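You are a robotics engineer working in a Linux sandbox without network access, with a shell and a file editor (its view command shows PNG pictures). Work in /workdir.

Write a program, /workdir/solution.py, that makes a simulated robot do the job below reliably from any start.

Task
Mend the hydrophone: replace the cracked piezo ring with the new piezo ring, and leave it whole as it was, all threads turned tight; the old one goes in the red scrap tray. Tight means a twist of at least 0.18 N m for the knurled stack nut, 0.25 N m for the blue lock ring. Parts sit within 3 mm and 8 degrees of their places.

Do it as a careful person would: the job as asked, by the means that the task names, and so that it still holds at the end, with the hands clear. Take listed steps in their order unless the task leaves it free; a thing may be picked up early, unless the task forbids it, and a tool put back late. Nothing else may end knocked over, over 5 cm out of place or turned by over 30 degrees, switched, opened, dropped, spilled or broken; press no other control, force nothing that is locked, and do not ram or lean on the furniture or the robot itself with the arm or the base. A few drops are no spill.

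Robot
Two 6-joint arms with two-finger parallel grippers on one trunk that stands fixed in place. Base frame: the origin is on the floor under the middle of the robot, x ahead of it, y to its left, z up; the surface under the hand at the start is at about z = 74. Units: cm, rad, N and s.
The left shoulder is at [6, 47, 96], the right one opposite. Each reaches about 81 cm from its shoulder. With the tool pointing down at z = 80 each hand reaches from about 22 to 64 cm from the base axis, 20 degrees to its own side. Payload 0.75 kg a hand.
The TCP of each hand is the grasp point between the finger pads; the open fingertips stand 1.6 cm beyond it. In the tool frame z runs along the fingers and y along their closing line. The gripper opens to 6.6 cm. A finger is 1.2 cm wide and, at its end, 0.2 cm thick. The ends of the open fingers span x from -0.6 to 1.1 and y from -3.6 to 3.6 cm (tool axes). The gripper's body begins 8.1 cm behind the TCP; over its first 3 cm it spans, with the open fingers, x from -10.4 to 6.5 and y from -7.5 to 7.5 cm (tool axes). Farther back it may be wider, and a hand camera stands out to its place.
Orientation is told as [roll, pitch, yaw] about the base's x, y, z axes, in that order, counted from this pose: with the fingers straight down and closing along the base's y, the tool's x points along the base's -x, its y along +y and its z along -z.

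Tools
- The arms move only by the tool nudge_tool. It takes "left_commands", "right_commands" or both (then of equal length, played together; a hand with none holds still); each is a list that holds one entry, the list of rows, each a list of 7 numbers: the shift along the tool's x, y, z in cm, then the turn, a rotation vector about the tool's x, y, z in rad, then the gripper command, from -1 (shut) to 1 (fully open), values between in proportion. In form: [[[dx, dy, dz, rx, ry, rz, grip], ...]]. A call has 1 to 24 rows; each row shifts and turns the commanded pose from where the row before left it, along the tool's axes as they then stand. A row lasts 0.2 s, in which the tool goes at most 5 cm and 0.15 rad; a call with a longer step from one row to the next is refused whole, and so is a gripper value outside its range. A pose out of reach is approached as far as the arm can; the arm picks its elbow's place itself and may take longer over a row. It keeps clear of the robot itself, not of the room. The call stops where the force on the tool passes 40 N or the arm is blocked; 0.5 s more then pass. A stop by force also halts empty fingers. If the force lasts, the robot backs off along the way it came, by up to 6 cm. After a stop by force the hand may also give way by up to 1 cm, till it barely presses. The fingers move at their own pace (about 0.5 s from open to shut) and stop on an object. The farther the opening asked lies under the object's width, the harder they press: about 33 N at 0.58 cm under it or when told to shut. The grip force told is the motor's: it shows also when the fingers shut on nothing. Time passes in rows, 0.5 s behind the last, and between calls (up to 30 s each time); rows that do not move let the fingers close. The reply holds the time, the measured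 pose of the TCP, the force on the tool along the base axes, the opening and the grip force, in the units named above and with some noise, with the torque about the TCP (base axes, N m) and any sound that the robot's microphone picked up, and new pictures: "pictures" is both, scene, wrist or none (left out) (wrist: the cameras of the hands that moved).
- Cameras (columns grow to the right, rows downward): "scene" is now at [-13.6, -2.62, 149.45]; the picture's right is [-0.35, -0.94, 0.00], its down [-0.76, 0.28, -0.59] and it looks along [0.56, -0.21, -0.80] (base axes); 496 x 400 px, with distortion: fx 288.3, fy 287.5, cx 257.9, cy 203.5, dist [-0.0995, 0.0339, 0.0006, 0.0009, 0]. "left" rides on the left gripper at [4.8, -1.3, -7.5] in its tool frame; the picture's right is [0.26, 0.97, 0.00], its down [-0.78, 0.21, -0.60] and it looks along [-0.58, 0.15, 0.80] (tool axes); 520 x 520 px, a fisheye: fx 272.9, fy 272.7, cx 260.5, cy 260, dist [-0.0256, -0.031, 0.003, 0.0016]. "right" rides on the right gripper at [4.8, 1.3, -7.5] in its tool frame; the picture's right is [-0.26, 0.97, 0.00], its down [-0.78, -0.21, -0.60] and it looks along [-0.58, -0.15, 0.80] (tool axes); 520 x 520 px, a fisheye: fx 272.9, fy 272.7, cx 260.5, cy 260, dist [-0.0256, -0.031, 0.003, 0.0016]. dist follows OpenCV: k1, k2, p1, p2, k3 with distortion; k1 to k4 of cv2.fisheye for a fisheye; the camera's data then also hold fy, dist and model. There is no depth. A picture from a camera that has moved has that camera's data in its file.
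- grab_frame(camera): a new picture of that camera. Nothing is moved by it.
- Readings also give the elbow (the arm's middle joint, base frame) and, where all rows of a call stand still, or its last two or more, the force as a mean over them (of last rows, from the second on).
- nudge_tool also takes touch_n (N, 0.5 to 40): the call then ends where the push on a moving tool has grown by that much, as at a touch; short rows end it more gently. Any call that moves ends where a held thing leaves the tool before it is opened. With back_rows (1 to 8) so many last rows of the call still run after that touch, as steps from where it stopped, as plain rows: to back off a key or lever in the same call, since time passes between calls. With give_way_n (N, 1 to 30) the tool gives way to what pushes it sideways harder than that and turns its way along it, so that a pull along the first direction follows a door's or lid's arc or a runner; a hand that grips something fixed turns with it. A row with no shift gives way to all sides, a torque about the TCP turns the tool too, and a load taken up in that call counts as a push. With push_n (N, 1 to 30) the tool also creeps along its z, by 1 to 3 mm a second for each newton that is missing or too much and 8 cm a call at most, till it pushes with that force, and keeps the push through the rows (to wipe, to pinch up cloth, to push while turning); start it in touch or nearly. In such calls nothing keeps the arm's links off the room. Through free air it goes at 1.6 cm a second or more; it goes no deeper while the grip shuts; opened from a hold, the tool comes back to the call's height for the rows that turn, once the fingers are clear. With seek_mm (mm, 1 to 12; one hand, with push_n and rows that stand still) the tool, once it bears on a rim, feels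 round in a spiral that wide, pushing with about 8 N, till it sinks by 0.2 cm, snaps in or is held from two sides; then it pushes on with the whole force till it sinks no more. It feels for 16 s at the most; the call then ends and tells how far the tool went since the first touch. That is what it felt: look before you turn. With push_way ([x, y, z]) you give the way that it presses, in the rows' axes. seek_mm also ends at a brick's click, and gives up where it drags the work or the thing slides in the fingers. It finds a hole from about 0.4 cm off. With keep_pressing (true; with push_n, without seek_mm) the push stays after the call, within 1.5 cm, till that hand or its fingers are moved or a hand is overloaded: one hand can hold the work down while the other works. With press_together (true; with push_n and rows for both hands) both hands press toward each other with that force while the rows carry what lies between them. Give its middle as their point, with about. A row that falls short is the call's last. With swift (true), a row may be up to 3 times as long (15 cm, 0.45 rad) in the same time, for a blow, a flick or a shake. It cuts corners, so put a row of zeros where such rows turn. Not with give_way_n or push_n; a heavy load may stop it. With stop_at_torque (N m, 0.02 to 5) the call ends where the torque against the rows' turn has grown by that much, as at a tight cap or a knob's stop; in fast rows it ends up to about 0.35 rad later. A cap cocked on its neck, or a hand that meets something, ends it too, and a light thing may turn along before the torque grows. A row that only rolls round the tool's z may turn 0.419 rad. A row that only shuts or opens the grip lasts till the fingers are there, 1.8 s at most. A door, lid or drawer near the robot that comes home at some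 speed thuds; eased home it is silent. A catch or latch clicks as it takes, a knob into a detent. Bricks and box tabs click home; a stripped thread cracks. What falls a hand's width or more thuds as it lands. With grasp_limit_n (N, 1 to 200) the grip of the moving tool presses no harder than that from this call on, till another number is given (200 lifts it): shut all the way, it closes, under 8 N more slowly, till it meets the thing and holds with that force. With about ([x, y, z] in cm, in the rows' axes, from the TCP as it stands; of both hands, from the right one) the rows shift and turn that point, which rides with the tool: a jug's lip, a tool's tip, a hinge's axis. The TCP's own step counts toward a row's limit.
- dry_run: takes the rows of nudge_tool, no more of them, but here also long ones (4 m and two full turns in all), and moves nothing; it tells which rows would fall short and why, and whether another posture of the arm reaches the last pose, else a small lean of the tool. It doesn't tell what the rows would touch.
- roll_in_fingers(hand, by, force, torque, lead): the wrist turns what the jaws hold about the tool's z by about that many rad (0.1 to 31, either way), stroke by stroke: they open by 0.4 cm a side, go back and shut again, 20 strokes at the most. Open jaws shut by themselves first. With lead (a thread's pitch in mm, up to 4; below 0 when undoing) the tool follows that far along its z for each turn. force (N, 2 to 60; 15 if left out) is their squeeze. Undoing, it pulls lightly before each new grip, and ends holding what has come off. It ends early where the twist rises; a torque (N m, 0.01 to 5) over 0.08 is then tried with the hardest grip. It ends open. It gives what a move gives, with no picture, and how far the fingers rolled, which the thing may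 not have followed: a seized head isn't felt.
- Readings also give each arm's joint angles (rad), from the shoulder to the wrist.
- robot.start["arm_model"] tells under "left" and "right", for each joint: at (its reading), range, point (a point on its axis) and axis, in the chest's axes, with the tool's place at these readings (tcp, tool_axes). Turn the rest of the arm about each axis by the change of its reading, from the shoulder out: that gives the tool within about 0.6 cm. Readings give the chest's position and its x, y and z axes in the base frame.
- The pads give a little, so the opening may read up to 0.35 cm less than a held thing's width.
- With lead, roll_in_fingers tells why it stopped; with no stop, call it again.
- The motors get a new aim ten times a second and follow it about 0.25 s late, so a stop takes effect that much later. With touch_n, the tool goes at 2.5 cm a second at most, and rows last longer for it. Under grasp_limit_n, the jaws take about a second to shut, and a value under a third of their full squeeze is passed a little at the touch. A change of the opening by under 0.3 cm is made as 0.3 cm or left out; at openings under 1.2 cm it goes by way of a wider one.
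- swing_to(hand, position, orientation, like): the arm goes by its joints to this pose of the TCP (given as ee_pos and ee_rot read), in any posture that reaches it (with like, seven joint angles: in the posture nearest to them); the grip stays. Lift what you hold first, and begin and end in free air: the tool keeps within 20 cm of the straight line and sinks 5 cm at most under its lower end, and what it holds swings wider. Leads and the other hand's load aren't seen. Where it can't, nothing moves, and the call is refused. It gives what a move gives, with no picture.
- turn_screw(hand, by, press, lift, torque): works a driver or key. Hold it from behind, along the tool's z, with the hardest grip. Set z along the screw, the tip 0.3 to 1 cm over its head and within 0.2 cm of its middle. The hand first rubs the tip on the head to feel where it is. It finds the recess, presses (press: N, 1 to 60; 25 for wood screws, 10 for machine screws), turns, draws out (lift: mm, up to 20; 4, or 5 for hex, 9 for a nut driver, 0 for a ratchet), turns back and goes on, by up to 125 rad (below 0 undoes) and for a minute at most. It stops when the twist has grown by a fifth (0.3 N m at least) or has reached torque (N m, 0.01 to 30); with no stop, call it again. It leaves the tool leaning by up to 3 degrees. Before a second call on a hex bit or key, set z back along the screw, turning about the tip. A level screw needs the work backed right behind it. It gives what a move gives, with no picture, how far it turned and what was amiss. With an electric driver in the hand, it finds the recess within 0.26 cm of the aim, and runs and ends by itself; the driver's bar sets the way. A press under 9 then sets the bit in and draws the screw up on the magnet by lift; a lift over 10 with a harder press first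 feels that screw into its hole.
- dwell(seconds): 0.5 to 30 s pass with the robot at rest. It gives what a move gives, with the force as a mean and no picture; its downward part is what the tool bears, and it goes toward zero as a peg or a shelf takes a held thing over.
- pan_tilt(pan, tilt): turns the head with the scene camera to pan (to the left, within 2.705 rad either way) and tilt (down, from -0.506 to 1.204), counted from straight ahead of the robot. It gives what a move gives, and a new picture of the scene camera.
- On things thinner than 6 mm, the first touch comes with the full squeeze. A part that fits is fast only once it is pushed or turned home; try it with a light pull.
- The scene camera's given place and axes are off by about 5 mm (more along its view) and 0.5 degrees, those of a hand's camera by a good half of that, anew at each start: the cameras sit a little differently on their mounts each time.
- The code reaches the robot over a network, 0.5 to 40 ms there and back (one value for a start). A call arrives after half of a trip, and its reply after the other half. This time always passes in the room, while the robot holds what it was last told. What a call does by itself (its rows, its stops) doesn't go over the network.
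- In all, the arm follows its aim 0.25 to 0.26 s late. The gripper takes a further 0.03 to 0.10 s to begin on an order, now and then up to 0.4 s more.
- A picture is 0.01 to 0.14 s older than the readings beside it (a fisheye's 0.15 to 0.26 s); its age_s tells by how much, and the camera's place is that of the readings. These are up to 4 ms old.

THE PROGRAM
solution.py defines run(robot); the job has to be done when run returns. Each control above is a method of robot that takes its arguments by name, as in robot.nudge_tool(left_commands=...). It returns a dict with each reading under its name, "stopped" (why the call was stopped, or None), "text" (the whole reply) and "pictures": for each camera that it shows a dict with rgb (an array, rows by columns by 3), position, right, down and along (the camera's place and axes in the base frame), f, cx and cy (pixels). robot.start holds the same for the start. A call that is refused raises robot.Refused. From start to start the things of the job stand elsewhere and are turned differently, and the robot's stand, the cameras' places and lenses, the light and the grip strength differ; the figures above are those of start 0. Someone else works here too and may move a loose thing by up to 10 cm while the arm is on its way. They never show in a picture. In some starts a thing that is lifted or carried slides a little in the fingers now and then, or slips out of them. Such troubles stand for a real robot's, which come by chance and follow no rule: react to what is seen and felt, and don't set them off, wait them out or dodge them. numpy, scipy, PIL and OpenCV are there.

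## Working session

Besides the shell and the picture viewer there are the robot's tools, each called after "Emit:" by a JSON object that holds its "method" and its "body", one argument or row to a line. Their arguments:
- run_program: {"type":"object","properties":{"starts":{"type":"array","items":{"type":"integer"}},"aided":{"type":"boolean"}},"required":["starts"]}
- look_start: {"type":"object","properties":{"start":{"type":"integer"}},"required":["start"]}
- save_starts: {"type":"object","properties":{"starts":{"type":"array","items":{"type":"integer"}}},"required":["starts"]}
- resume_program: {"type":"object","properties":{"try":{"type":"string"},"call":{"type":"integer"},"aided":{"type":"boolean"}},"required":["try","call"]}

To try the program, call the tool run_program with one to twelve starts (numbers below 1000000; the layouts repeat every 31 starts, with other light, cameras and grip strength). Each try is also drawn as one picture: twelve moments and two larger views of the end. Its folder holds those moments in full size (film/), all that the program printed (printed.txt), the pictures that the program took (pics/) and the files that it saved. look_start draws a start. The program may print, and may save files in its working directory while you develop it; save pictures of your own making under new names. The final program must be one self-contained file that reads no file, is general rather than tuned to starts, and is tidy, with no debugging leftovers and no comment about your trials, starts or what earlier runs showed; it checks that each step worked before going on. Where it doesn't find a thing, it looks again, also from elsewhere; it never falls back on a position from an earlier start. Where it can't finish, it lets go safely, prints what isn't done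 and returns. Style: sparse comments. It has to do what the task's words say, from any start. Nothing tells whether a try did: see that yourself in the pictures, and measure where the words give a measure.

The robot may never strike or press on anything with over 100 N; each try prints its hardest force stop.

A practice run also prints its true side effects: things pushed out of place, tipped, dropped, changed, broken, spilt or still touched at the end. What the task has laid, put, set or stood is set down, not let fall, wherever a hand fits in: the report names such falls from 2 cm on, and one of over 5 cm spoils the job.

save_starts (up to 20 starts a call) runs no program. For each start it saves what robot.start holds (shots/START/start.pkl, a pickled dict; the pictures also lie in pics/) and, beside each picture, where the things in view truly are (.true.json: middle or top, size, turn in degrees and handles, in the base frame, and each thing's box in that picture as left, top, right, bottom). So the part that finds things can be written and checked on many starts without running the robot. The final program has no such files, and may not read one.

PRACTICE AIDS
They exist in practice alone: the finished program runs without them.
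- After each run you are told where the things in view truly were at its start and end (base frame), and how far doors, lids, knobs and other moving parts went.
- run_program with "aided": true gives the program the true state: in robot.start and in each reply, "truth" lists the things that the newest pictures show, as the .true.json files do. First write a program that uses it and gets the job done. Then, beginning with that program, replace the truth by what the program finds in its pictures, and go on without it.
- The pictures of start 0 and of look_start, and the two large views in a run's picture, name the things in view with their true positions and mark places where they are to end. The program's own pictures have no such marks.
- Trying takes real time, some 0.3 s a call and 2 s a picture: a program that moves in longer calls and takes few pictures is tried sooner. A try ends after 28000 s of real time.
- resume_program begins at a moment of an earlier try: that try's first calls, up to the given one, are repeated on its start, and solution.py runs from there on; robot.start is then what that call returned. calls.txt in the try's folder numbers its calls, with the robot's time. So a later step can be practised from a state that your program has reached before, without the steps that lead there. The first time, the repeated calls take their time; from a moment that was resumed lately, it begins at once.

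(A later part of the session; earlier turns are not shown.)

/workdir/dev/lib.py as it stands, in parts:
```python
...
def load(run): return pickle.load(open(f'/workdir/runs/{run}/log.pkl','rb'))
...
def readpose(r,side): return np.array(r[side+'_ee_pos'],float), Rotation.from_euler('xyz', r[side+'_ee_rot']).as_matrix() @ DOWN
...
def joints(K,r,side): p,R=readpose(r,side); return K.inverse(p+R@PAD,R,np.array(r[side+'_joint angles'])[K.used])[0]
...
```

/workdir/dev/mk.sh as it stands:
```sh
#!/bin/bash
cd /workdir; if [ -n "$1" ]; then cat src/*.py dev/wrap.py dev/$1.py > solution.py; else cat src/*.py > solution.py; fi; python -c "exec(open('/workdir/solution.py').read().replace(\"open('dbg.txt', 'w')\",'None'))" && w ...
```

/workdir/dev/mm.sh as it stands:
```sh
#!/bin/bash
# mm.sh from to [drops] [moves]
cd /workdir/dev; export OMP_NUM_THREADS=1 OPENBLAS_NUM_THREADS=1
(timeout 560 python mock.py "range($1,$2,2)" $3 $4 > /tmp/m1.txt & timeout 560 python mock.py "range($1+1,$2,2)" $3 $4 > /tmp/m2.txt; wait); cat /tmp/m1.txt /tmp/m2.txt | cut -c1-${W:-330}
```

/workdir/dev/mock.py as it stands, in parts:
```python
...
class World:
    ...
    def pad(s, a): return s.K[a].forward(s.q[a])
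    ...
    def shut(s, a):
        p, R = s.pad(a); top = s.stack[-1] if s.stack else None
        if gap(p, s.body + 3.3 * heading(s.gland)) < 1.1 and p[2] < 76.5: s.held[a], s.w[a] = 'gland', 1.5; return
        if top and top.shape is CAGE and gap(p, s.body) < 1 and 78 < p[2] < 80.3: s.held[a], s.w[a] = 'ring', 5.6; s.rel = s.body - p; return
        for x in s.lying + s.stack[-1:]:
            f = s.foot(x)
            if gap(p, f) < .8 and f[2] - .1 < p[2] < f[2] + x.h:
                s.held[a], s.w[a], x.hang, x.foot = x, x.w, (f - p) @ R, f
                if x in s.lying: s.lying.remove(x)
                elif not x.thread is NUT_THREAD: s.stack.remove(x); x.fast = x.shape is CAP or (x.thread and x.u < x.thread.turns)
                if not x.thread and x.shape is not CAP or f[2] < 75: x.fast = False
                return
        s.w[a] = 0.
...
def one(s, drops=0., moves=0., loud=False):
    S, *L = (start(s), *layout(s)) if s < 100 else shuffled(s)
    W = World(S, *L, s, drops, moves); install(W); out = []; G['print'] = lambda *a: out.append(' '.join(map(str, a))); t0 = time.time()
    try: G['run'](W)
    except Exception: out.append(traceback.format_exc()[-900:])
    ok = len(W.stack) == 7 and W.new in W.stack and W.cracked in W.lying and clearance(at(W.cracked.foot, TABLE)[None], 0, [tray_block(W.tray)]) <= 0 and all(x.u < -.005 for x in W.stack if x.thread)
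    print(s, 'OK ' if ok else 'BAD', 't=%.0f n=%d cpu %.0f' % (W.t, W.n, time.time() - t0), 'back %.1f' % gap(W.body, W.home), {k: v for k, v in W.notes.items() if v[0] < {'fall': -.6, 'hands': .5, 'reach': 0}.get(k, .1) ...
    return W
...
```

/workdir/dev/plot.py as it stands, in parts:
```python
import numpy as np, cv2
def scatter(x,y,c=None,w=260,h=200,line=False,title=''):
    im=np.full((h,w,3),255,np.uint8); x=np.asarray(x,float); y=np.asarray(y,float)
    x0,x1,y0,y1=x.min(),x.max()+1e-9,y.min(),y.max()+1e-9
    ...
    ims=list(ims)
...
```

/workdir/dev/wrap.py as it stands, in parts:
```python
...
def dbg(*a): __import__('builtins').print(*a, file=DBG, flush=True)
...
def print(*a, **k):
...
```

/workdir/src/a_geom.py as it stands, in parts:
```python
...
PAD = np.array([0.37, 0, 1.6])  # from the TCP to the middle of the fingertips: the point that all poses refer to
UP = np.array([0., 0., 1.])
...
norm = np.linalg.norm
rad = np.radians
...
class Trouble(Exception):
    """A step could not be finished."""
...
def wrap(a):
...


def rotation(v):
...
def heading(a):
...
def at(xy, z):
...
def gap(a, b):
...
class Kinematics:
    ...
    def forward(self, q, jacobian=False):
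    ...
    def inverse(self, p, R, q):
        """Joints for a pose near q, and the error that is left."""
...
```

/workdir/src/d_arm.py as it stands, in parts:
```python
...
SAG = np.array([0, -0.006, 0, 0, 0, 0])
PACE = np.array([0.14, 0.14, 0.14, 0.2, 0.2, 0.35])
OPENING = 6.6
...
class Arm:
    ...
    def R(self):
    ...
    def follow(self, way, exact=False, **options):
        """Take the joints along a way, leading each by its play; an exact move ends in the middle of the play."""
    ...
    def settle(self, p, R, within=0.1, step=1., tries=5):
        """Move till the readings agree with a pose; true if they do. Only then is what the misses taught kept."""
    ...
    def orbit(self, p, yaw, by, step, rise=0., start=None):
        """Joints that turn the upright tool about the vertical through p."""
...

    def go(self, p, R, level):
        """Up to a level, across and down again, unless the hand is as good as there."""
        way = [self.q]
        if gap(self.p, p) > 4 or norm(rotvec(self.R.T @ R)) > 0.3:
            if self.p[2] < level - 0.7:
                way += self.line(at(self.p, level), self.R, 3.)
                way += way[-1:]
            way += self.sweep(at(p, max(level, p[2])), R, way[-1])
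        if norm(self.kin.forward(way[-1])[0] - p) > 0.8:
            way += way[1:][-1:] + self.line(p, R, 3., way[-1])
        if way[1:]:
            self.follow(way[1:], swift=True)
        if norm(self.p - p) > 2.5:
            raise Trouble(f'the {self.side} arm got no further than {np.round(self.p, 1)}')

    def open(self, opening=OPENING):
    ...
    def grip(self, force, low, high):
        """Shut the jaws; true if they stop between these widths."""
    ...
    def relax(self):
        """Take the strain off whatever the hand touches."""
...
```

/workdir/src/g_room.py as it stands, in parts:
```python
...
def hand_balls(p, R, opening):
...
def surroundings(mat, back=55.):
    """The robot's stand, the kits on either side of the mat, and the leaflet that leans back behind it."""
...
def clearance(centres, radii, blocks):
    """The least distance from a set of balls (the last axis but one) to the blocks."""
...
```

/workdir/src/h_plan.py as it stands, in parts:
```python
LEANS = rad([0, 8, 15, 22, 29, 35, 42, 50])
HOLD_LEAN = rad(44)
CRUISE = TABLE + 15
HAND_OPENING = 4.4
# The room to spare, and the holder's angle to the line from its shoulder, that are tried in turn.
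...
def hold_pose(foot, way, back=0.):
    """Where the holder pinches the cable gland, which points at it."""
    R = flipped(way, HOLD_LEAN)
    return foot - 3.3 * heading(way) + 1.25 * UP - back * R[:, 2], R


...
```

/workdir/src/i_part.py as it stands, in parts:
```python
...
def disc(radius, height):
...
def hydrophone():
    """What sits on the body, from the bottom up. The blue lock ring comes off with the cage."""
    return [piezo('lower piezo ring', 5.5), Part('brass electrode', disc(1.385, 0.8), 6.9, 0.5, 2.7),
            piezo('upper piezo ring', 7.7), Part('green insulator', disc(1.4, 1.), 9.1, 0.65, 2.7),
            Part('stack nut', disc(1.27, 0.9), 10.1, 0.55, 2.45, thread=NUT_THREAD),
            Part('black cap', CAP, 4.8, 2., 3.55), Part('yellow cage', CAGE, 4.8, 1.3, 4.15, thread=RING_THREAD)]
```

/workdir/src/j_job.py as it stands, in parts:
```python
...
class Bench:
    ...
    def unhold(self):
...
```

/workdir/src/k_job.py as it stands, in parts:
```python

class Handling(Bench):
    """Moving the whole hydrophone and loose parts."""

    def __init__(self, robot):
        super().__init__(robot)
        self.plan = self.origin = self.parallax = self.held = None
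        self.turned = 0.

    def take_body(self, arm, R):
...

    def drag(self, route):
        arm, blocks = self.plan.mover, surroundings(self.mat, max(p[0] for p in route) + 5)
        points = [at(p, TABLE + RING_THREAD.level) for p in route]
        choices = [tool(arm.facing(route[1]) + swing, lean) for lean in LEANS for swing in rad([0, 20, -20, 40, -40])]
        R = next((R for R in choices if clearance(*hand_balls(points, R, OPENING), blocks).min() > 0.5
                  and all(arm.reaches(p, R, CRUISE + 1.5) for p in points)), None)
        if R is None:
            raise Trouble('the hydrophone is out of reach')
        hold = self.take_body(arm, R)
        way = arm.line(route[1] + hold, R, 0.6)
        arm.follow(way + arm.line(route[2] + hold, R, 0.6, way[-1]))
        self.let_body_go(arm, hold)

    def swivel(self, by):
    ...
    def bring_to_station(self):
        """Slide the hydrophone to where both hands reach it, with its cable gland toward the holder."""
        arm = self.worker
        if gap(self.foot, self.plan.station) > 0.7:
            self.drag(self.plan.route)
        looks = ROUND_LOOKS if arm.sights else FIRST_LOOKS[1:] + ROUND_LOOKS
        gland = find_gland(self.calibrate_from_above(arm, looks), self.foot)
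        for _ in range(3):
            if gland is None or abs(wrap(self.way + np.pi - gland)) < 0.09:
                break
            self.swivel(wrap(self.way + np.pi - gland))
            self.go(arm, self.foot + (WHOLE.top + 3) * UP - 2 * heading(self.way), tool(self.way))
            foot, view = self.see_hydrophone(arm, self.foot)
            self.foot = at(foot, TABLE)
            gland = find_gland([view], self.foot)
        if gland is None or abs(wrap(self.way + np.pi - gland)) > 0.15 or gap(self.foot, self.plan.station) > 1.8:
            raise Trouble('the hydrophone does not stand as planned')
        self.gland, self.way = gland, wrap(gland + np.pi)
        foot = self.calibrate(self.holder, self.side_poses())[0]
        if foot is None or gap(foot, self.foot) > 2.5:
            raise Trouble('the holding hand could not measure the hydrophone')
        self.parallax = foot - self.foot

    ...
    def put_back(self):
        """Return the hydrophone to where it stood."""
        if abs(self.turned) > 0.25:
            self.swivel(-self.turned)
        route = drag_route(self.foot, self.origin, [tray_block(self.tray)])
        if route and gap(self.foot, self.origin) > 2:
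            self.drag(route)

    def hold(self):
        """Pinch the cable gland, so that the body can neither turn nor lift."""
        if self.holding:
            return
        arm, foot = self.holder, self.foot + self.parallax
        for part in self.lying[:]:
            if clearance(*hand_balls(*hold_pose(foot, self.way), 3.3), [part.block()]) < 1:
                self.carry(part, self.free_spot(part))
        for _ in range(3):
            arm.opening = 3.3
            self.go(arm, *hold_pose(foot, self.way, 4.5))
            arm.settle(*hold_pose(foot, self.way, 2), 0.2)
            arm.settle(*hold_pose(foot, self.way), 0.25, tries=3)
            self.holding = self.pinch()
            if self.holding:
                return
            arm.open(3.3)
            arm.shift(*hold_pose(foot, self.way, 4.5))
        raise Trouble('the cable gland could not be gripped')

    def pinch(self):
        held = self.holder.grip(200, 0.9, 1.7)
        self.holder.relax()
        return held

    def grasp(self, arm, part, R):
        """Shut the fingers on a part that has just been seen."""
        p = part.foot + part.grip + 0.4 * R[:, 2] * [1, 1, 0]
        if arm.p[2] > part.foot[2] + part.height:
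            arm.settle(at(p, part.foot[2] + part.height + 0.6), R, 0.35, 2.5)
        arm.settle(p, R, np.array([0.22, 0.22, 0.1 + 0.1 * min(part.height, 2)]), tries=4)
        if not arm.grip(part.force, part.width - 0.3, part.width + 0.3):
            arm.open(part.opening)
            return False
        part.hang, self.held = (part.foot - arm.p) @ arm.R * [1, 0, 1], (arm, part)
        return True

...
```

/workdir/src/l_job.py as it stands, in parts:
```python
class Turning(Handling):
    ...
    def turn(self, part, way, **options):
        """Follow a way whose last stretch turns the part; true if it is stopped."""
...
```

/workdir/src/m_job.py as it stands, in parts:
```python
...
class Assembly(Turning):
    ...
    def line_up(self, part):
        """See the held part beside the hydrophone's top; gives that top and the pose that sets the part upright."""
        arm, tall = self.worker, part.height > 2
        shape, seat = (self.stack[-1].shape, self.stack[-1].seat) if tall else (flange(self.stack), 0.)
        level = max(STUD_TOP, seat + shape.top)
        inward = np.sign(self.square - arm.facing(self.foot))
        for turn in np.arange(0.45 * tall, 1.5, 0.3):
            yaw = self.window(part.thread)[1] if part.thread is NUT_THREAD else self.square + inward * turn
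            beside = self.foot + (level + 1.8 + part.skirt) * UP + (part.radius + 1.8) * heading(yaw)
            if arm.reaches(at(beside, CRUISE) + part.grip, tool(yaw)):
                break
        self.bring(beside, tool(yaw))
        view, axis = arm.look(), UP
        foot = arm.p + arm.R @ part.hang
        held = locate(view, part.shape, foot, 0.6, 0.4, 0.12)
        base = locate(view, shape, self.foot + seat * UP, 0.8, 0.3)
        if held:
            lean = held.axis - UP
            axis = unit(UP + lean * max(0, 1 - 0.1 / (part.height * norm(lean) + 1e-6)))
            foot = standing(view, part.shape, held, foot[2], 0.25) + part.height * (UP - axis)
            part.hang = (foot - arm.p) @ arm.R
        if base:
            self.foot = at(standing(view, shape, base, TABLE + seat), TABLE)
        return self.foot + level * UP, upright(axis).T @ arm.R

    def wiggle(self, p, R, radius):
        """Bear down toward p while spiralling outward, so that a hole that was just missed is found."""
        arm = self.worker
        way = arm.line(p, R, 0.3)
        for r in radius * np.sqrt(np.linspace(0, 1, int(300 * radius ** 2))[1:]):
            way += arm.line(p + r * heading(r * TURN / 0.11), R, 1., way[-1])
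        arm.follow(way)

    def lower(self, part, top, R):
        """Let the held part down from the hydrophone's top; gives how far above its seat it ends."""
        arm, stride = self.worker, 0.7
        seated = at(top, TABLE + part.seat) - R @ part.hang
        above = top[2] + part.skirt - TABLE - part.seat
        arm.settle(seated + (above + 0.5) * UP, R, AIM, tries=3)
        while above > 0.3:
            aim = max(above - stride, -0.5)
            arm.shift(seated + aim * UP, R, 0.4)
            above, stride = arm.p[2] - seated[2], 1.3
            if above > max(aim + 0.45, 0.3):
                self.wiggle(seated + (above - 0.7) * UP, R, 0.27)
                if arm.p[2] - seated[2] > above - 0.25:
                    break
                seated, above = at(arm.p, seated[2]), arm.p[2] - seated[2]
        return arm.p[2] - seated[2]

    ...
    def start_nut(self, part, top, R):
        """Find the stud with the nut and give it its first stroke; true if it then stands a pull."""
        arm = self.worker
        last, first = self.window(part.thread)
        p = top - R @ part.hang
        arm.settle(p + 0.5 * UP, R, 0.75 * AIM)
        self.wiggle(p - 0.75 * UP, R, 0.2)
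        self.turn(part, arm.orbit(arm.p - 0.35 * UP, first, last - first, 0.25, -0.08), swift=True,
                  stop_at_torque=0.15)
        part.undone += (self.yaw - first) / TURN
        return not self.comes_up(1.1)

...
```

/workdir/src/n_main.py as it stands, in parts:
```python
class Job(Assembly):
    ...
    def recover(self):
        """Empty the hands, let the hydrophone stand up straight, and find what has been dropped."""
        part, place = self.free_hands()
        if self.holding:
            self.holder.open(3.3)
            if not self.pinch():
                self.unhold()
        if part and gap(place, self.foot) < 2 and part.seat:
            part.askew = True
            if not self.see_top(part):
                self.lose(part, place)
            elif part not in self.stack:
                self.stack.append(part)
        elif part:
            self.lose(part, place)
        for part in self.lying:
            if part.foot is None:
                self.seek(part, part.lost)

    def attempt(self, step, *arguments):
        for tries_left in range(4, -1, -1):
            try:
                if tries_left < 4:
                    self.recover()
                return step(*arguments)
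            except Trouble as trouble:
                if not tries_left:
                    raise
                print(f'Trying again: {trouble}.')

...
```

```bash
cd /workdir && cat dev/lib.py dev/w4.py dev/w9.py | cut -c1-260
```

```text
import sys, pickle, glob, json, os
sys.path.insert(0,'/workdir/dev')
for f in sorted(glob.glob('/workdir/src/*.py')): exec(compile(open(f).read(), f, 'exec'))
from plot import grid, scatter
np.set_printoptions(precision=3, suppress=True, linewidth=200)
def load(run): return pickle.load(open(f'/workdir/runs/{run}/log.pkl','rb'))
def start(s): return pickle.load(open(f'/workdir/shots/{s}/start.pkl','rb'))
def readpose(r,side): return np.array(r[side+'_ee_pos'],float), Rotation.from_euler('xyz', r[side+'_ee_rot']).as_matrix() @ DOWN
def shots(run):
    last=None
    for i,(n,k,r) in enumerate(load(run)):
        if 'left_ee_pos' in r: last=r
        for c,p in r.get('pictures',{}).items():
            if c!='scene': yield i,c,p,last,r,n
def crop(v,uv,marks=(),size=400,pad=25,gamma=.7):
    lo=np.maximum(uv.min(0)-pad,0); hi=uv.max(0)+pad; s=int(min(max(hi-lo),v.rgb.shape[0])); c=(lo+hi)/2; o=np.clip((c-s/2).astype(int),0,np.array(v.rgb.shape[1::-1])-s)
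    im=(255*(v.rgb[o[1]:o[1]+s,o[0]:o[0]+s,::-1]/255.)**gamma).astype(np.uint8); k=size/s
    im=cv2.resize(im,(size,size),interpolation=cv2.INTER_CUBIC)
    for pts,col in marks:
        for q in pts: cv2.circle(im,tuple((((q-o+.5)*k-.5)*16).astype(int).tolist()),16,col,-1,cv2.LINE_AA,4)
    return im
MOUNT0={'right':(np.array([4.82,1.26,-7.41]),rotation([-0.448,-0.583,1.759])),'left':(np.array([4.8,-1.3,-7.37]),rotation([-0.544,-0.419,1.265]))}
OFF1={'left':rad([-1.0, 0.233, 0.096, 2.776, -0.297, -2.022]),'right':rad([0.065, 0.422, -0.251, 0.06, -0.443, 0.433])}
def joints(K,r,side): p,R=readpose(r,side); return K.inverse(p+R@PAD,R,np.array(r[side+'_joint angles'])[K.used])[0]
def posed(K,pic,r,side,off,m=np.zeros(6)):
    v=View(pic); v.q=joints(K,r,side); P,R=K.forward(v.q+off); v.p=P+R@(MOUNT0[side][0]+m[:3]); v.R=R@MOUNT0[side][1]@rotation(m[3:]); v.hand=(P,R,r[side+'_grip_width']); return v
def truths(r): return {t['name']:t for t in r.get('truth',[]) if 'centre' in t}
def draw(v,shape,f,size=400,text='',pad=14):
    P,T=outline(shape,f.foot,f.axis,v); uv=v.project(P@upright(f.axis).T+f.foot) if len(P) else v.project(f.foot)[None]
    im=crop(v,uv,[(uv,(0,0,255))],size,pad); cv2.putText(im,text+' %.2f'%f.score,(2,14),0,.5,(0,0,0),3); cv2.putText(im,text+' %.2f'%f.score,(2,14),0,.5,(0,255,255)); return im
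def views(run):
    V,F=pickle.load(open(f'/workdir/runs/{run}/views.pkl','rb')); out=[]
    for d in V:
        v=object.__new__(View); v.__dict__.update(d); v.image=cv2.GaussianBlur(v.rgb.astype(np.float32),(0,0),.7); out.append(v)
    return out
from lib import *
run=sys.argv[1]; L=load(run); side=sys.argv[2]; a,b=map(int,sys.argv[3:5])
p,R=readpose(L[0][2],side); np.set_printoptions(precision=2)
for i,(n,k,r) in enumerate(L[1:],1):
    if side+'_commands' not in k: continue
    p0=p; rows=k[side+'_commands'][0]
    for row in rows: p=p+R@np.array(row[:3]); R=R@rotation(row[3:6])
    P,Q=readpose(r,side)
    if a<=i<=b: print(i,len(rows),'sw' if k.get('swift') else '  ','move',(p-p0).round(1),'at',P.round(1),'err',(P-p).round(2),(rotvec(Q@R.T)*1e3).round(0),'F',r[side+'_wrist_force'],[l[:110] for l in r['text'].split('\n') if not l.startswith(('t:','left_','ri
from lib import *
D=pickle.load(open('/tmp/D.pkl','rb'))
def test(gb,gp,rows,verbose=False):
    b=SAG.copy(); P=PLAY.copy(); E=[]; last=-9
    for i,q0,q,peak,s,J,F,w in rows:
        s=np.sign(q-q0)*(np.abs(q-q0)>.0015); g=peak-q
        e=np.where(s!=0,g-b-s*P,0)
        E.append((i-last==1,*(J@e))); last=i
        e=np.clip(e,-.012,.012); b=b+gb*e; P=np.clip(P+gp*e*s,.3*PLAY,1.5*PLAY)
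    return np.array(E)[3:],P
for gb,gp in ((.2,0),(.35,0),(.5,0),(.7,0),(.35,.1),(.5,.1),(.5,.2),(.35,.2),(.6,.1)):
    out=[]
    for run,rows in D:
        E,P=test(gb,gp,rows); f=E[:,0]>0; r=lambda x:np.sqrt((x**2).mean())
        out.append('first xy %.2f z %.2f next xy %.2f z %.2f'%(r(E[~f,1:3])*1.41,r(E[~f,3]),r(E[f,1:3])*1.41,r(E[f,3]))+(str(np.round(P[:3]*1e3)) if gp else ''))
    print(gb,gp,*out,sep=' | ')
run,rows=D[1]
for i,q0,q,peak,s,J,F,w in rows: 
    if i>200: print(i,np.round((q-q0)*1e3),np.round((peak-q)*1e3,1),F)
```

```bash
cd /workdir/dev && cat > k1.py <<'E'
from lib import *
rows=[]
for run in ('037_start3','037_start15','037_start6'):
    L=load(run); S=L[0][2]
    for side in ('left','right'):
        K=Kinematics(S,side); p,R=readpose(S,side)
        for i,(n,k,r) in enumerate(L[1:],1):
            if side+'_commands' not in k: continue
            for row in k[side+'_commands'][0]: p=p+R@np.array(row[:3]); R=R@rotation(row[3:6])
            if r['stopped'] or 'measured one' in r['text']: p,R=readpose(r,side); continue
            q=joints(K,r,side); qc=K.inverse(p+R@PAD,R,q)[0]
            P,Q,J=K.forward(q,True); F=np.array(r[side+'_wrist_force']); T=np.array(r[side+'_ft_torque'])
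            Tp=T*100+np.cross(-Q@PAD,F)
            rows.append(np.r_[qc-q,-J.T@np.r_[F,Tp]/100,F])
D=np.array(rows); D=D[np.abs(D[:,:6]).max(1)<.12]; print(len(D))
for j in range(6):
    x,y=D[:,j],D[:,6+j]; a,b=np.polyfit(y,x,1); print(j,'K %.1f'%(1/a),'off %.4f'%b,'res %.4f'%np.std(x-a*y-b),'corr %.2f'%np.corrcoef(x,y)[0,1],'range',np.percentile(y,[1,10,90,99]))
E
python k1.py
```

```text
1346
0 K 152.9 off 0.0010 res 0.0054 corr 0.44 range [-1.226 -0.485  0.458  1.045]
1 K 258.9 off -0.0079 res 0.0116 corr 0.45 range [-2.563 -1.347  1.376  5.907]
2 K 369.6 off 0.0036 res 0.0092 corr 0.47 range [-3.276 -2.361  2.691  3.438]
3 K 267.3 off 0.0041 res 0.0102 corr 0.05 range [-0.372 -0.182  0.187  0.39 ]
4 K 1112.7 off -0.0023 res 0.0079 corr 0.15 range [-2.69  -1.676  1.934  2.603]
5 K 16.3 off -0.0013 res 0.0098 corr 0.55 range [-0.364 -0.109  0.099  0.346]
```

```bash
cd /workdir/dev && cat plot.py | cut -c1-200 && cat >> k1.py <<'E'
np.set_printoptions(precision=3)
big=D[np.abs(D[:,14])>12]
for d in big[:40]: print((d[:6]*1e3).round(0), d[6:12].round(1), d[12:])
E
python k1.py | tail -40
```

```text
import numpy as np, cv2
def scatter(x,y,c=None,w=260,h=200,line=False,title=''):
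    im=np.full((h,w,3),255,np.uint8); x=np.asarray(x,float); y=np.asarray(y,float)
    x0,x1,y0,y1=x.min(),x.max()+1e-9,y.min(),y.max()+1e-9
    f=lambda a,b:(int(10+(a-x0)/(x1-x0)*(w-20)),int(h-22-(b-y0)/(y1-y0)*(h-40)))
    cv2.line(im,f(0,y0),f(0,y1),(200,200,200)); cv2.line(im,f(x0,0),f(x1,0),(200,200,200))
    for i in range(len(x)):
        col=(0,0,0) if c is None else ((0,0,255) if c[i]>0 else (255,0,0) if c[i]<0 else (0,160,0))
        cv2.circle(im,f(x[i],y[i]),2,col,-1)
        if line and i: cv2.line(im,f(x[i-1],y[i-1]),f(x[i],y[i]),(120,120,120))
    cv2.putText(im,'x %.4g..%.4g %s'%(x0,x1,title),(2,h-5),0,.4,(0,0,0)); cv2.putText(im,'y %.4g..%.4g'%(y0,y1),(2,12),0,.4,(0,0,0))
    cv2.rectangle(im,(0,0),(w-1,h-1),(0,0,0)); return im
def grid(ims,n,path='/tmp/a.png'):
    ims=list(ims)
    while len(ims)%n: ims.append(np.zeros_like(ims[0]))
    cv2.imwrite(path,np.vstack([np.hstack(ims[i:i+n]) for i in range(0,len(ims),n)]))
1346
0 K 152.9 off 0.0010 res 0.0054 corr 0.44 range [-1.226 -0.485  0.458  1.045]
1 K 258.9 off -0.0079 res 0.0116 corr 0.45 range [-2.563 -1.347  1.376  5.907]
2 K 369.6 off 0.0036 res 0.0092 corr 0.47 range [-3.276 -2.361  2.691  3.438]
3 K 267.3 off 0.0041 res 0.0102 corr 0.05 range [-0.372 -0.182  0.187  0.39 ]
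4 K 1112.7 off -0.0023 res 0.0079 corr 0.15 range [-2.69  -1.676  1.934  2.603]
5 K 16.3 off -0.0013 res 0.0098 corr 0.55 range [-0.364 -0.109  0.099  0.346]
[12. 18.  5. 10. -6. -2.] [ 0.2  5.7  2.   0.2 -1.2 -0. ] [-2.9 -3.1 13. ]
[  7. -35. -32.  -0.  24.   7.] [-0.4 -5.8 -2.3 -0.2  1.  -0. ] [  1.8   2.9 -13.1]
[ -2.  30.  21.  -2. -26.   5.] [ 0.   8.9  3.9 -0.  -1.2 -0.1] [-2.2 -1.9 20. ]
[ -2.  44.  15.  -2. -27.  13.] [-0.2  9.3  2.  -0.1 -2.8 -0. ] [-8.5 -7.3 22.7]
[ -3.  50.  18.  -1. -30.  14.] [ 0.1 11.   2.   0.1 -3.4  0. ] [-10.5 -10.4  26.7]
[ -3.  51.  16.   3. -29.  14.] [-0.1 10.7  1.9 -0.1 -3.3 -0. ] [-10.4  -9.5  26.3]
[ -3.  49.  20.   3. -31.  15.] [-0.1 11.3  2.4  0.  -3.2  0. ] [-9.7 -8.9 27.6]
[ -3.   7.  27.  26. -22.  -7.] [0.1 8.5 5.1 0.2 0.4 0.1] [ 1.9 -3.1 15.4]
[ -1.   7.  15.  18. -21.  -9.] [-0.3  6.3  3.1 -0.1 -0.4  0. ] [-0.5 -0.2 14.2]
[ -3.  10.  13.  24. -19. -16.] [-0.5  6.1  2.3 -0.2 -0.6 -0. ] [-1.9  0.6 16.2]
[ -4. -37. -14.  11.  -6.  -5.] [-0.1 -7.5 -5.3 -0.1 -0.6  0.1] [ -3.5   3.3 -14.6]
[  0.  36.  13.  -1. -25.  -2.] [ 0.2  9.9  3.8  0.2 -1.6  0.1] [-3.5  4.1 22. ]
[ -1.  46.  15.   0. -28. -11.] [ 0.3 11.2  3.4  0.2 -2.5  0. ] [-6.7  7.4 25.7]
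[  1.  51.  14.   2. -24. -11.] [-0.4 11.7  3.4 -0.1 -2.6  0. ] [-8.3  7.1 26.7]
[ -0.  53.  11.  -3. -25. -11.] [-0.  12.1  3.7 -0.  -2.6 -0.1] [-7.5  7.  27.7]
[  1.  31.  17. -27. -21.  16.] [-0.   7.5  1.6 -0.  -1.5 -0.1] [-4.8 -3.4 21.9]
[ -3.  22.  19. -29. -18.  17.] [-0.6  6.   1.2 -0.2 -1.2 -0.2] [-5.  -1.4 17.5]
```

```bash
cd /workdir && grep -h "TRIAL\|WIGGLE\|FEEL" runs/03[3-7]*/dbg.txt | cut -c1-220
```

```text
  TRIAL 0
     FEEL #273 dt 17.9 real 46 from [44.51 -8.87 86.05] moved [ 0.51  0.27 -0.45] F [7.4, 7.2, 6.9] 2.62 body [43.6, -8.4, 79.5] y69 t0; piezo r [44.9, -8.6, 85.7] y158 t2; piezo r [43.2, -27.4, 74.7] y-42 t0; cracked [3
  TRIAL 1
     WIGGLE #280 dt 6.1 off [-0.18 -0.15  0.76] F [-3.8, -5.8, 11.4] 2.62 body [43.6, -8.4, 79.5] y69 t0; piezo r [44.0, -8.7, 85.6] y160 t1; piezo r [43.2, -27.4, 74.7] y-42 t0; cracked [38.2, -22.2, 74.7] y-51 t0
  TRIAL 2
     FEEL #286 dt 21.7 real 61 from [44.18 -8.88 85.99] moved [ 0.22  0.09 -5.86] F [-1.2, 0.6, 7.8] 2.62 body [43.6, -8.4, 79.5] y69 t0; piezo r [44.3, -8.8, 80.2] y160 t1; piezo r [43.2, -27.4, 74.7] y-42 t0; cracked [
  TRIAL 3
     WIGGLE #293 dt 6.1 off [ 0.15 -0.07 -1.45] F [-0.3, 0.0, 2.3] 2.62 body [43.7, -8.4, 79.5] y69 t0; piezo r [44.5, -8.7, 83.4] y159 t2; piezo r [43.2, -27.4, 74.7] y-42 t0; cracked [38.2, -22.2, 74.7] y-51 t0
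  TRIAL 4
     FEEL #299 dt 11.5 real 31 from [44.54 -8.64 86.39] moved [-0.07 -0.17 -6.28] F [-2.6, -1.2, 0.1] 2.62 body [43.7, -8.4, 79.5] y69 t0; piezo r [44.4, -8.8, 80.2] y159 t0; piezo r [43.2, -27.4, 74.7] y-42 t0; cracked 
  TRIAL 5
     WIGGLE #304 dt 6.2 off [ 0.09  0.13 -0.13] F [-1.4, -2.0, 1.6] 2.62 body [43.7, -8.4, 79.5] y69 t0; piezo r [44.4, -8.7, 84.8] y159 t0; piezo r [43.2, -27.4, 74.7] y-42 t0; cracked [38.2, -22.2, 74.7] y-51 t0
  TRIAL 6
     FEEL #307 dt 18.1 real 40 from [44.62 -8.59 86.12] moved [ 0.53  0.26 -0.57] F [7.0, 3.1, 7.2] 2.62 body [43.7, -8.4, 79.5] y69 t0; piezo r [45.1, -8.3, 85.7] y159 t2; piezo r [43.2, -27.4, 74.7] y-42 t0; cracked [3
  TRIAL 7
     WIGGLE #314 dt 6.2 off [-0.74  1.08  0.34] F [7.1, 7.3, 4.8] 2.62 body [43.7, -8.4, 79.5] y69 t0; piezo r [43.3, -7.7, 85.4] y159 t12; piezo r [43.2, -27.4, 74.7] y-42 t0; cracked [38.2, -22.2, 74.7] y-51 t0
     FEEL #333 dt 10.6 real 14 from [44.34 -8.63 85.67] moved [ 0.14 -0.08 -5.57] F [-1.6, -2.7, 0.9] 2.6 body [43.7, -8.4, 79.5] y69 t0; piezo r [44.5, -8.7, 80.2] y160 t0; piezo r [43.2, -27.4, 74.7] y-42 t0; cracked [
     FEEL #353 dt 7.4 real 10 from [44.48 -8.75 85.85] moved [ 0.18  0.14 -1.51] F [-1.0, -1.2, 0.0] 2.6 body [43.8, -8.3, 79.5] y69 t0; electrode [44.6, -8.6, 84.6] y157 t16 ['the right tool went since the first touch: 
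     FEEL #356 dt 6.0 real 11 from [44.54 -8.63 85.68] moved [ 0.08  0.01 -1.39] F [-0.6, -0.4, 1.3] 2.6 body [43.8, -8.3, 79.5] y69 t0; electrode [44.5, -8.6, 84.5] y158 t16 ['the right tool went since the first touch: 
     FEEL #378 dt 9.2 real 17 from [44.75 -8.62 85.69] moved [-0.15 -0.1  -3.66] F [-4.9, -5.0, -1.1] 2.7 body [43.8, -8.3, 79.5] y69 t0; piezo r [44.5, -8.7, 82.4] y73 t0; cracked [38.2, -22.2, 74.7] y-51 t0 ['the right
     FEEL #394 dt 6.5 real 19 from [44.58 -8.61 85.81] moved [-0.21 -0.02 -2.19] F [-2.4, -2.6, -1.2] 2.7 body [43.8, -8.3, 79.5] y69 t0; insulator [44.5, -8.7, 83.6] y72 t0 ['the right tool went since the first touch: [
     FEEL #462 dt 12.6 real 39 from [44.7  -8.77 90.42] moved [ 0.01  0.31 -6.69] F [-4.2, -5.1, 8.2] 3.58 body [43.9, -8.3, 79.5] y69 t0; cap [44.6, -8.5, 82.4] y69 t1 ['the right tool went since the first touch: [-0.26
     FEEL #492 dt 12.5 real 50 from [44.64 -8.64 93.22] moved [ 0.07  0.19 -7.59] F [0.2, -0.1, 0.7] 4.2 body [43.9, -8.3, 79.5] y69 t0; cage [44.6, -8.5, 83.1] y71 t1 []
     FEEL #496 dt 12.5 real 45 from [44.67 -8.59 93.63] moved [ 0.12  0.1  -7.08] F [-3.0, -3.2, 2.2] 4.2 body [43.9, -8.3, 79.5] y69 t0; cage [44.7, -8.5, 84.0] y71 t1 []
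     WIGGLE #297 off [0.08 0.07 0.51] F [-9.0, 9.1, 7.0] nut [42.1, 12.2, 85.2] y-45 t1 -175 t1
     WIGGLE #272 off [-0.07  0.09 -0.15] F [9.7, 8.1, -2.1] piezo r [41.3, -13.2, 84.8] y16 t1  y-4 t0
     WIGGLE #304 off [0.23 0.1  0.6 ] F [-5.2, -4.9, 9.6] nut [41.8, -13.1, 85.4] y114 t1  y-4 t0
     WIGGLE #315 off [0.16 0.16 0.6 ] F [-5.2, -4.6, 7.5] nut [41.8, -13.1, 85.4] y115 t1  y-4 t0
     WIGGLE #324 off [-0.05  0.07  0.64] F [-9.3, -7.6, 5.7] nut [41.5, -13.1, 85.1] y115 t0  y-4 t0
```

```bash
cd /workdir/dev && cat > k2.py <<'E'
from lib import *
for run in sys.argv[1:]:
    L=load(run); out=[]; last=None
    side='left' if 'plan right' in open(f'/workdir/runs/{run}/dbg.txt').read() else 'right'
    for i,(n,k,r) in enumerate(L):
        w=r.get(side+'_grip_width')
        if w is not None and (last is None or abs(w-last)>.07): out.append('%d:%.2f'%(i,w)); last=w
    print(run,side,*out)
E
python k2.py 037_start3 037_start15 037_start6; grep -h "grip #" ../runs/037_start{3,15,6}/dbg.txt | awk '$NF<1.8' | cut -c1-150
```

```text
037_start3 left 0:6.61 83:3.29 86:1.51 93:1.40 94:1.15 472:1.22 480:3.31 521:5.00
037_start15 right 0:6.60 65:3.30 70:1.52 83:1.44 84:1.36 85:1.12 459:3.32 491:5.02
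037_start6 left 0:6.61 24:5.60 28:6.61 136:3.29 141:1.13 211:1.04 217:0.92 234:0.85 294:3.33 295:1.06 306:3.26 307:0.92 318:3.29 319:0.92 330:3.29 331:0.94
   grip #86 l [43.37 -8.78 75.31] yaw 88 F [2.7, -0.9, 1.2] T [0.05, 0.12, -0.09] w 1.51
   grip #70 r [43.64  7.67 75.29] yaw -86 F [2.8, 1.8, 1.8] T [0.04, 0.09, 0.11] w 1.52
   grip #141 l [36.31  1.9  75.09] yaw 86 F [1.6, -1.3, 0.3] T [-0.07, 0.02, -0.02] w 1.13
   grip #295 l [36.23  1.89 74.9 ] yaw 85 F [-0.4, 1.1, -0.2] T [-0.04, -0.06, 0.01] w 1.06
   grip #307 l [36.23  2.04 74.8 ] yaw 85 F [-1.4, 2.7, 0.2] T [0.06, 0.02, -0.14] w 0.92
   grip #319 l [36.31  2.06 74.72] yaw 85 F [-0.7, 0.3, -1.1] T [0.04, -0.01, 0.05] w 0.92
   grip #331 l [36.29  2.05 74.71] yaw 84 F [-1.7, 0.9, 0.6] T [0.04, 0.01, 0.05] w 0.94
```

```bash
cd /workdir && python - <<'E'
import re
def sub(f, a, b):
    s = open(f).read(); assert s.count(a) == 1, (f, a, s.count(a)); open(f, 'w').write(s.replace(a, b))
sub('src/h_plan.py', "HOLD_LEAN = rad(44)", "HOLD_LEAN = rad(46)")
sub('src/h_plan.py', "foot - 3.3 * heading(way) + 1.25 * UP", "foot - 3.5 * heading(way) + 1.75 * UP")
sub('src/i_part.py', "disc(1.385, 0.8), 6.9, 0.5, 2.7)", "disc(1.385, 0.8), 6.9, 0.45, 2.7)")
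sub('src/d_arm.py', "PACE = np", "SOFTNESS = np.array([0, 3.8, 4.4, 0, 0, 0]) * 1e-5  # rad per N cm\nPACE = np")
sub('src/d_arm.py', '''    def go(self, p, R, level):''', '''    def pressing(self, way, force):
        """A way along a surface, with the joints strained so that the tool bears straight down on it."""
        return [q - force * SOFTNESS * self.kin.forward(q, True)[2][2] for q in way]

    def go(self, p, R, level):''')
sub('src/k_job.py', '''    def drag(self, route):
        arm, blocks = self.plan.mover, surroundings(self.mat, max(p[0] for p in route) + 5)
''', '''    def drag(self, arm, route):
        blocks = surroundings(self.mat, max(p[0] for p in route) + 5)
''')
sub('src/k_job.py', '''        arm = self.worker
        if gap(self.foot, self.plan.station) > 0.7:
            self.drag(self.plan.route)
''', '''        arm, station = self.worker, self.plan.station
        if gap(self.foot, station) > 0.7:
            self.drag(self.plan.mover, self.plan.route)
''')
sub('src/k_job.py', '''        for _ in range(3):
            if gland is None or abs(wrap(self.way + np.pi - gland)) < 0.09:
                break
            self.swivel(wrap(self.way + np.pi - gland))
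''', '''        for again in range(4):
            if gap(self.foot, station) > (1.7 if again else 1.3):
                self.drag(arm, np.linspace(self.foot, station, 3))
            elif gland is not None and abs(wrap(self.way + np.pi - gland)) > 0.09:
                self.swivel(wrap(self.way + np.pi - gland))
            else:
                break
''')
sub('src/k_job.py', "gap(self.foot, self.plan.station) > 1.8:", "gap(self.foot, station) > 2:")
sub('src/k_job.py', "            self.drag(route)\n", "            self.drag(self.plan.mover, route)\n")
sub('src/k_job.py', '''        if self.holding:
            return
        arm, foot = self.holder, self.foot + self.parallax
''', '''        if self.holding and self.holder.width < GLAND_WIDTHS[0]:
            self.pinch_anew()
        if self.holding:
            return
        arm, foot = self.holder, self.foot + self.parallax
''')
sub('src/k_job.py', '''            arm.settle(*hold_pose(foot, self.way), 0.25, tries=3)
            self.holding''', '''            self.holding''')
sub('src/k_job.py', '''        held = self.holder.grip(200, 0.9, 1.7)
        self.holder.relax()
        return held
''', '''        self.holder.settle(*hold_pose(self.foot + self.parallax, self.way), 0.25, tries=3)
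        held = self.holder.grip(200, *GLAND_WIDTHS)
        self.holder.relax()
        return held

    def pinch_anew(self):
        self.holder.relax()
        self.holder.open(3.3)
        if not self.pinch():
            self.unhold()
''')
sub('src/k_job.py', '''class Handling(Bench):''', '''GLAND_WIDTHS = (0.98, 1.7)


class Handling(Bench):''')
sub('src/n_main.py', '''            self.holder.open(3.3)
            if not self.pinch():
                self.unhold()
''', '''            self.pinch_anew()
''')
sub('src/k_job.py', '''        if arm.p[2] > part.foot[2] + part.height:
            arm.settle(at(p, part.foot[2] + part.height + 0.6), R, 0.35, 2.5)
        arm.settle(p, R, np.array([0.22, 0.22, 0.1 + 0.1 * min(part.height, 2)]), tries=4)
''', '''        within = np.array([0.22, 0.22, 0.1 + 0.1 * min(part.height, 2)])
        for slack in (1, 1.3, 1.8):
            if slack > 1 or arm.p[2] > part.foot[2] + part.height:
                arm.settle(at(p, min(part.foot[2] + part.height, p[2] + 1) + 0.7), R, 0.35, 2.5, tries=3)
            arm.settle(p, R, within, tries=3)
            if norm((arm.p - p) / within) < slack:
                break
        else:
            raise Trouble(f'the fingers do not come to rest at the {part.name}')
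''')
sub('src/m_job.py', '''        """Bear down toward p while spiralling outward, so that a hole that was just missed is found."""
        arm = self.worker
        way''', '''        """Bear down at p while spiralling outward, so that a hole that was just missed is found."""
        arm, p = self.worker, p - 0.2 * UP
        way''')
sub('src/m_job.py', "        arm.follow(way)\n", "        arm.follow(arm.pressing(way, 3.5))\n")
sub('src/m_job.py', "self.wiggle(seated + (above - 0.7) * UP, R, 0.27)", "self.wiggle(seated + above * UP, R, 0.3)")
sub('src/m_job.py', '''        self.wiggle(p - 0.75 * UP, R, 0.2)
        self.turn(part, arm.orbit(arm.p - 0.35 * UP, first, last - first, 0.25, -0.08), swift=True,
                  stop_at_torque=0.15)
''', '''        self.wiggle(p - 0.1 * UP, R, 0.27)
        way = arm.orbit(at((p + arm.p) / 2, arm.p[2] - 0.15), first, last - first, 0.25, -0.08)
        self.turn(part, arm.pressing(way, 2), swift=True, stop_at_torque=0.15)
''')
sub('src/m_job.py', "foot[2], 0.25)", "foot[2], 0.35)")
sub('src/n_main.py', '''    except Trouble as trouble:
        print(f'Stopped''', '''    except Exception as trouble:
        print(f'Stopped''')
sub('dev/mock.py', "s.body + 3.3 * heading(s.gland)) < 1.1", "s.body + 3.5 * heading(s.gland)) < 1.1")
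E
grep -n "hold_pose\|3\.3" src/*.py | cut -c1-170
```

```text
src/e_find.py:85:    X = foot + GLAND_LEVEL * UP + np.array([[r * heading(a) for r in (3.3, 3.6, 3.9)] for a in angles])
src/g_room.py:36:    stub = post(foot, 4.2, TABLE + 2.9) if gland is None else post(foot + 3.3 * heading(gland), 0.9, TABLE + 2.9)
src/h_plan.py:36:def hold_pose(foot, way, back=0.):
src/h_plan.py:100:                hand = [hold_pose(station, way + turn, back) for turn in (-0.1, 0.1) for back in (0, 4)]
src/h_plan.py:101:                if min(clearance(*hand_balls(p, R, 3.3), fixed) for p, R in hand) < margin / 2:
src/h_plan.py:105:                blocks = fixed + body_blocks(station) + [loose[1]] + hand_blocks(*hold_pose(station, way), 1.2)
src/j_job.py:25:            blocks += hand_blocks(*hold_pose(self.foot, self.way), 1.2)
src/j_job.py:50:            arm.open(3.3)
src/k_job.py:93:        holder = hand_blocks(*hold_pose(self.foot, self.way), 3.3)
src/k_job.py:117:            if clearance(*hand_balls(*hold_pose(foot, self.way), 3.3), [part.block()]) < 1:
src/k_job.py:120:            arm.opening = 3.3
src/k_job.py:121:            self.go(arm, *hold_pose(foot, self.way, 4.5))
src/k_job.py:122:            arm.settle(*hold_pose(foot, self.way, 2), 0.2)
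src/k_job.py:126:            arm.open(3.3)
src/k_job.py:127:            arm.shift(*hold_pose(foot, self.way, 4.5))
src/k_job.py:131:        self.holder.settle(*hold_pose(self.foot + self.parallax, self.way), 0.25, tries=3)
src/k_job.py:138:        self.holder.open(3.3)
src/k_job.py:199:        blocks = self.blocks(but=part) + [tray_block(self.tray)] + hand_blocks(*hold_pose(self.foot, self.way), 1.2)
src/m_job.py:55:        if not any(map(self.comes_up, (2., 2.7, 3.3) if part.shape is CAP else (1.3,))):
```

```bash
cd /workdir && python - <<'E'
import re
def sub(f, a, b, n=1):
    s = open(f).read(); assert s.count(a) == n, (f, a, s.count(a)); open(f, 'w').write(s.replace(a, b))
sub('src/k_job.py', "min(part.foot[2] + part.height, p[2] + 1) + 0.7), R, 0.35, 2.5, tries=3)", "part.foot[2] + part.height + 0.6), R, 0.35, 2.5, tries=3)")
sub('src/k_job.py', "3.3", "HOLD_OPENING", 5)
sub('src/j_job.py', "3.3", "HOLD_OPENING")
sub('src/h_plan.py', "R, 3.3)", "R, HOLD_OPENING)")
sub('src/h_plan.py', "HAND_OPENING = 4.4", "HAND_OPENING, HOLD_OPENING = 4.4, 3.3")
E
dev/mk.sh g4 && dev/mm.sh 0 20
```

```text
1950 solution.py
0 OK  t=755 n=465 cpu 15 back 0.0 {'parts': (0.03, 435)}
2 OK  t=745 n=464 cpu 14 back 0.0 {}
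4 OK  t=758 n=471 cpu 14 back 0.0 {}
6 OK  t=767 n=475 cpu 16 back 0.0 {}
8 OK  t=752 n=457 cpu 15 back 0.1 {}
10 OK  t=750 n=465 cpu 13 back 0.0 {}
12 OK  t=722 n=451 cpu 13 back 0.8 {'room': (-0.07, 65)}
14 OK  t=721 n=444 cpu 14 back 0.0 {}
16 OK  t=779 n=470 cpu 17 back 0.0 {}
18 OK  t=767 n=468 cpu 11 back 0.0 {'parts': (-0.07, 439)}
1 OK  t=670 n=408 cpu 11 back 0.0 {}
3 OK  t=655 n=401 cpu 10 back 0.0 {'room': (-2.42, 64)}
5 OK  t=697 n=423 cpu 13 back 0.1 {}
7 OK  t=681 n=418 cpu 13 back 0.0 {}
9 OK  t=674 n=412 cpu 13 back 0.0 {'load': (-0.04, 285)}
11 OK  t=659 n=405 cpu 14 back 0.0 {}
13 OK  t=626 n=383 cpu 11 back 0.0 {}
15 OK  t=625 n=395 cpu 11 back 0.1 {}
17 OK  t=650 n=400 cpu 12 back 0.0 {}
19 OK  t=667 n=406 cpu 14 back 0.0 {}
```

```bash
cd /workdir/dev && cat > k3.py <<'E'
from mock import *
import mock
s=int(sys.argv[1]); n=int(sys.argv[2])
f=World.nudge_tool
def g(w,**k):
    if w.n+1==n:
        print([x.name for x in traceback.extract_stack()[3:-1]]); print({a:w.pad(a)[0] for a in w.K}, w.mat)
        note=w.note
        def nn(key,v):
            if key==sys.argv[3]:
                a=[x for x in k if 'commands' in x][0].split('_')[0]; p,R=w.pad(a); c,r=hand_balls(p,R,w.w[a]); B=surroundings(w.mat,62)
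                cl=np.array([[clearance(c[i:i+1],r[i:i+1],[b]) for b in B] for i in range(len(r))]); i,j=np.unravel_index(cl.argmin(),cl.shape)
                print(a,p,R[:,2],'%.2f'%v,'ball',i,c[i],'block',j)
            note(key,v)
        w.note=nn; r=f(w,**k); w.note=note; raise SystemExit
    return f(w,**k)
World.nudge_tool=g
one(s)
E
python k3.py 3 64 room; python k3.py 12 65 room | tail -12
```

```text
['attempt', 'set_up', 'stage', 'carry', 'pick', 'grasp', 'settle', 'follow', 'send', 'call']
{'left': array([ 30.,  40., 102.]), 'right': array([ 66.563, -20.306,  76.   ])} Mat(front=np.float64(29.75), right=np.float64(-46.5), left=np.float64(8.25))
right [ 66.563 -20.306  76.   ] [ 0.479  0.074 -0.875] -2.40 ball 10 [ 64.306 -24.4    81.505] block 5
right [ 66.561 -20.302  75.225] [ 0.479  0.074 -0.875] -2.40 ball 10 [ 64.306 -24.397  80.73 ] block 5
right [ 66.561 -20.302  74.45 ] [ 0.479  0.074 -0.875] -2.42 ball 18 [ 68.7   -19.969  90.285] block 7
right [ 66.561 -20.302  74.45 ] [ 0.479  0.074 -0.875] -2.42 ball 18 [ 68.7   -19.969  90.285] block 7
right [ 66.561 -20.302  74.45 ] [ 0.479  0.074 -0.875] -2.42 ball 18 [ 68.7   -19.969  90.285] block 7
['attempt', 'set_up', 'stage', 'carry', 'pick', 'grasp', 'settle', 'follow', 'send', 'call']
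{'left': array([ 30.015,  39.996, 102.019]), 'right': array([60.696, -6.299, 78.897])} Mat(front=np.float64(25.25), right=np.float64(-40.0), left=np.float64(14.5))
right [60.696 -6.299 78.897] [ 0.533  0.212 -0.819] 0.84 ball 6 [61.309 -8.53  79.208] block 4
right [60.778 -6.222 77.449] [ 0.533  0.212 -0.819] 0.06 ball 6 [61.391 -8.453 77.759] block 4
right [60.911 -6.214 76.   ] [ 0.533  0.212 -0.819] -0.07 ball 6 [61.523 -8.445 76.31 ] block 4
right [60.911 -6.214 76.   ] [ 0.533  0.212 -0.819] -0.07 ball 6 [61.523 -8.445 76.31 ] block 4
right [60.911 -6.214 76.   ] [ 0.533  0.212 -0.819] -0.07 ball 6 [61.523 -8.445 76.31 ] block 4
```

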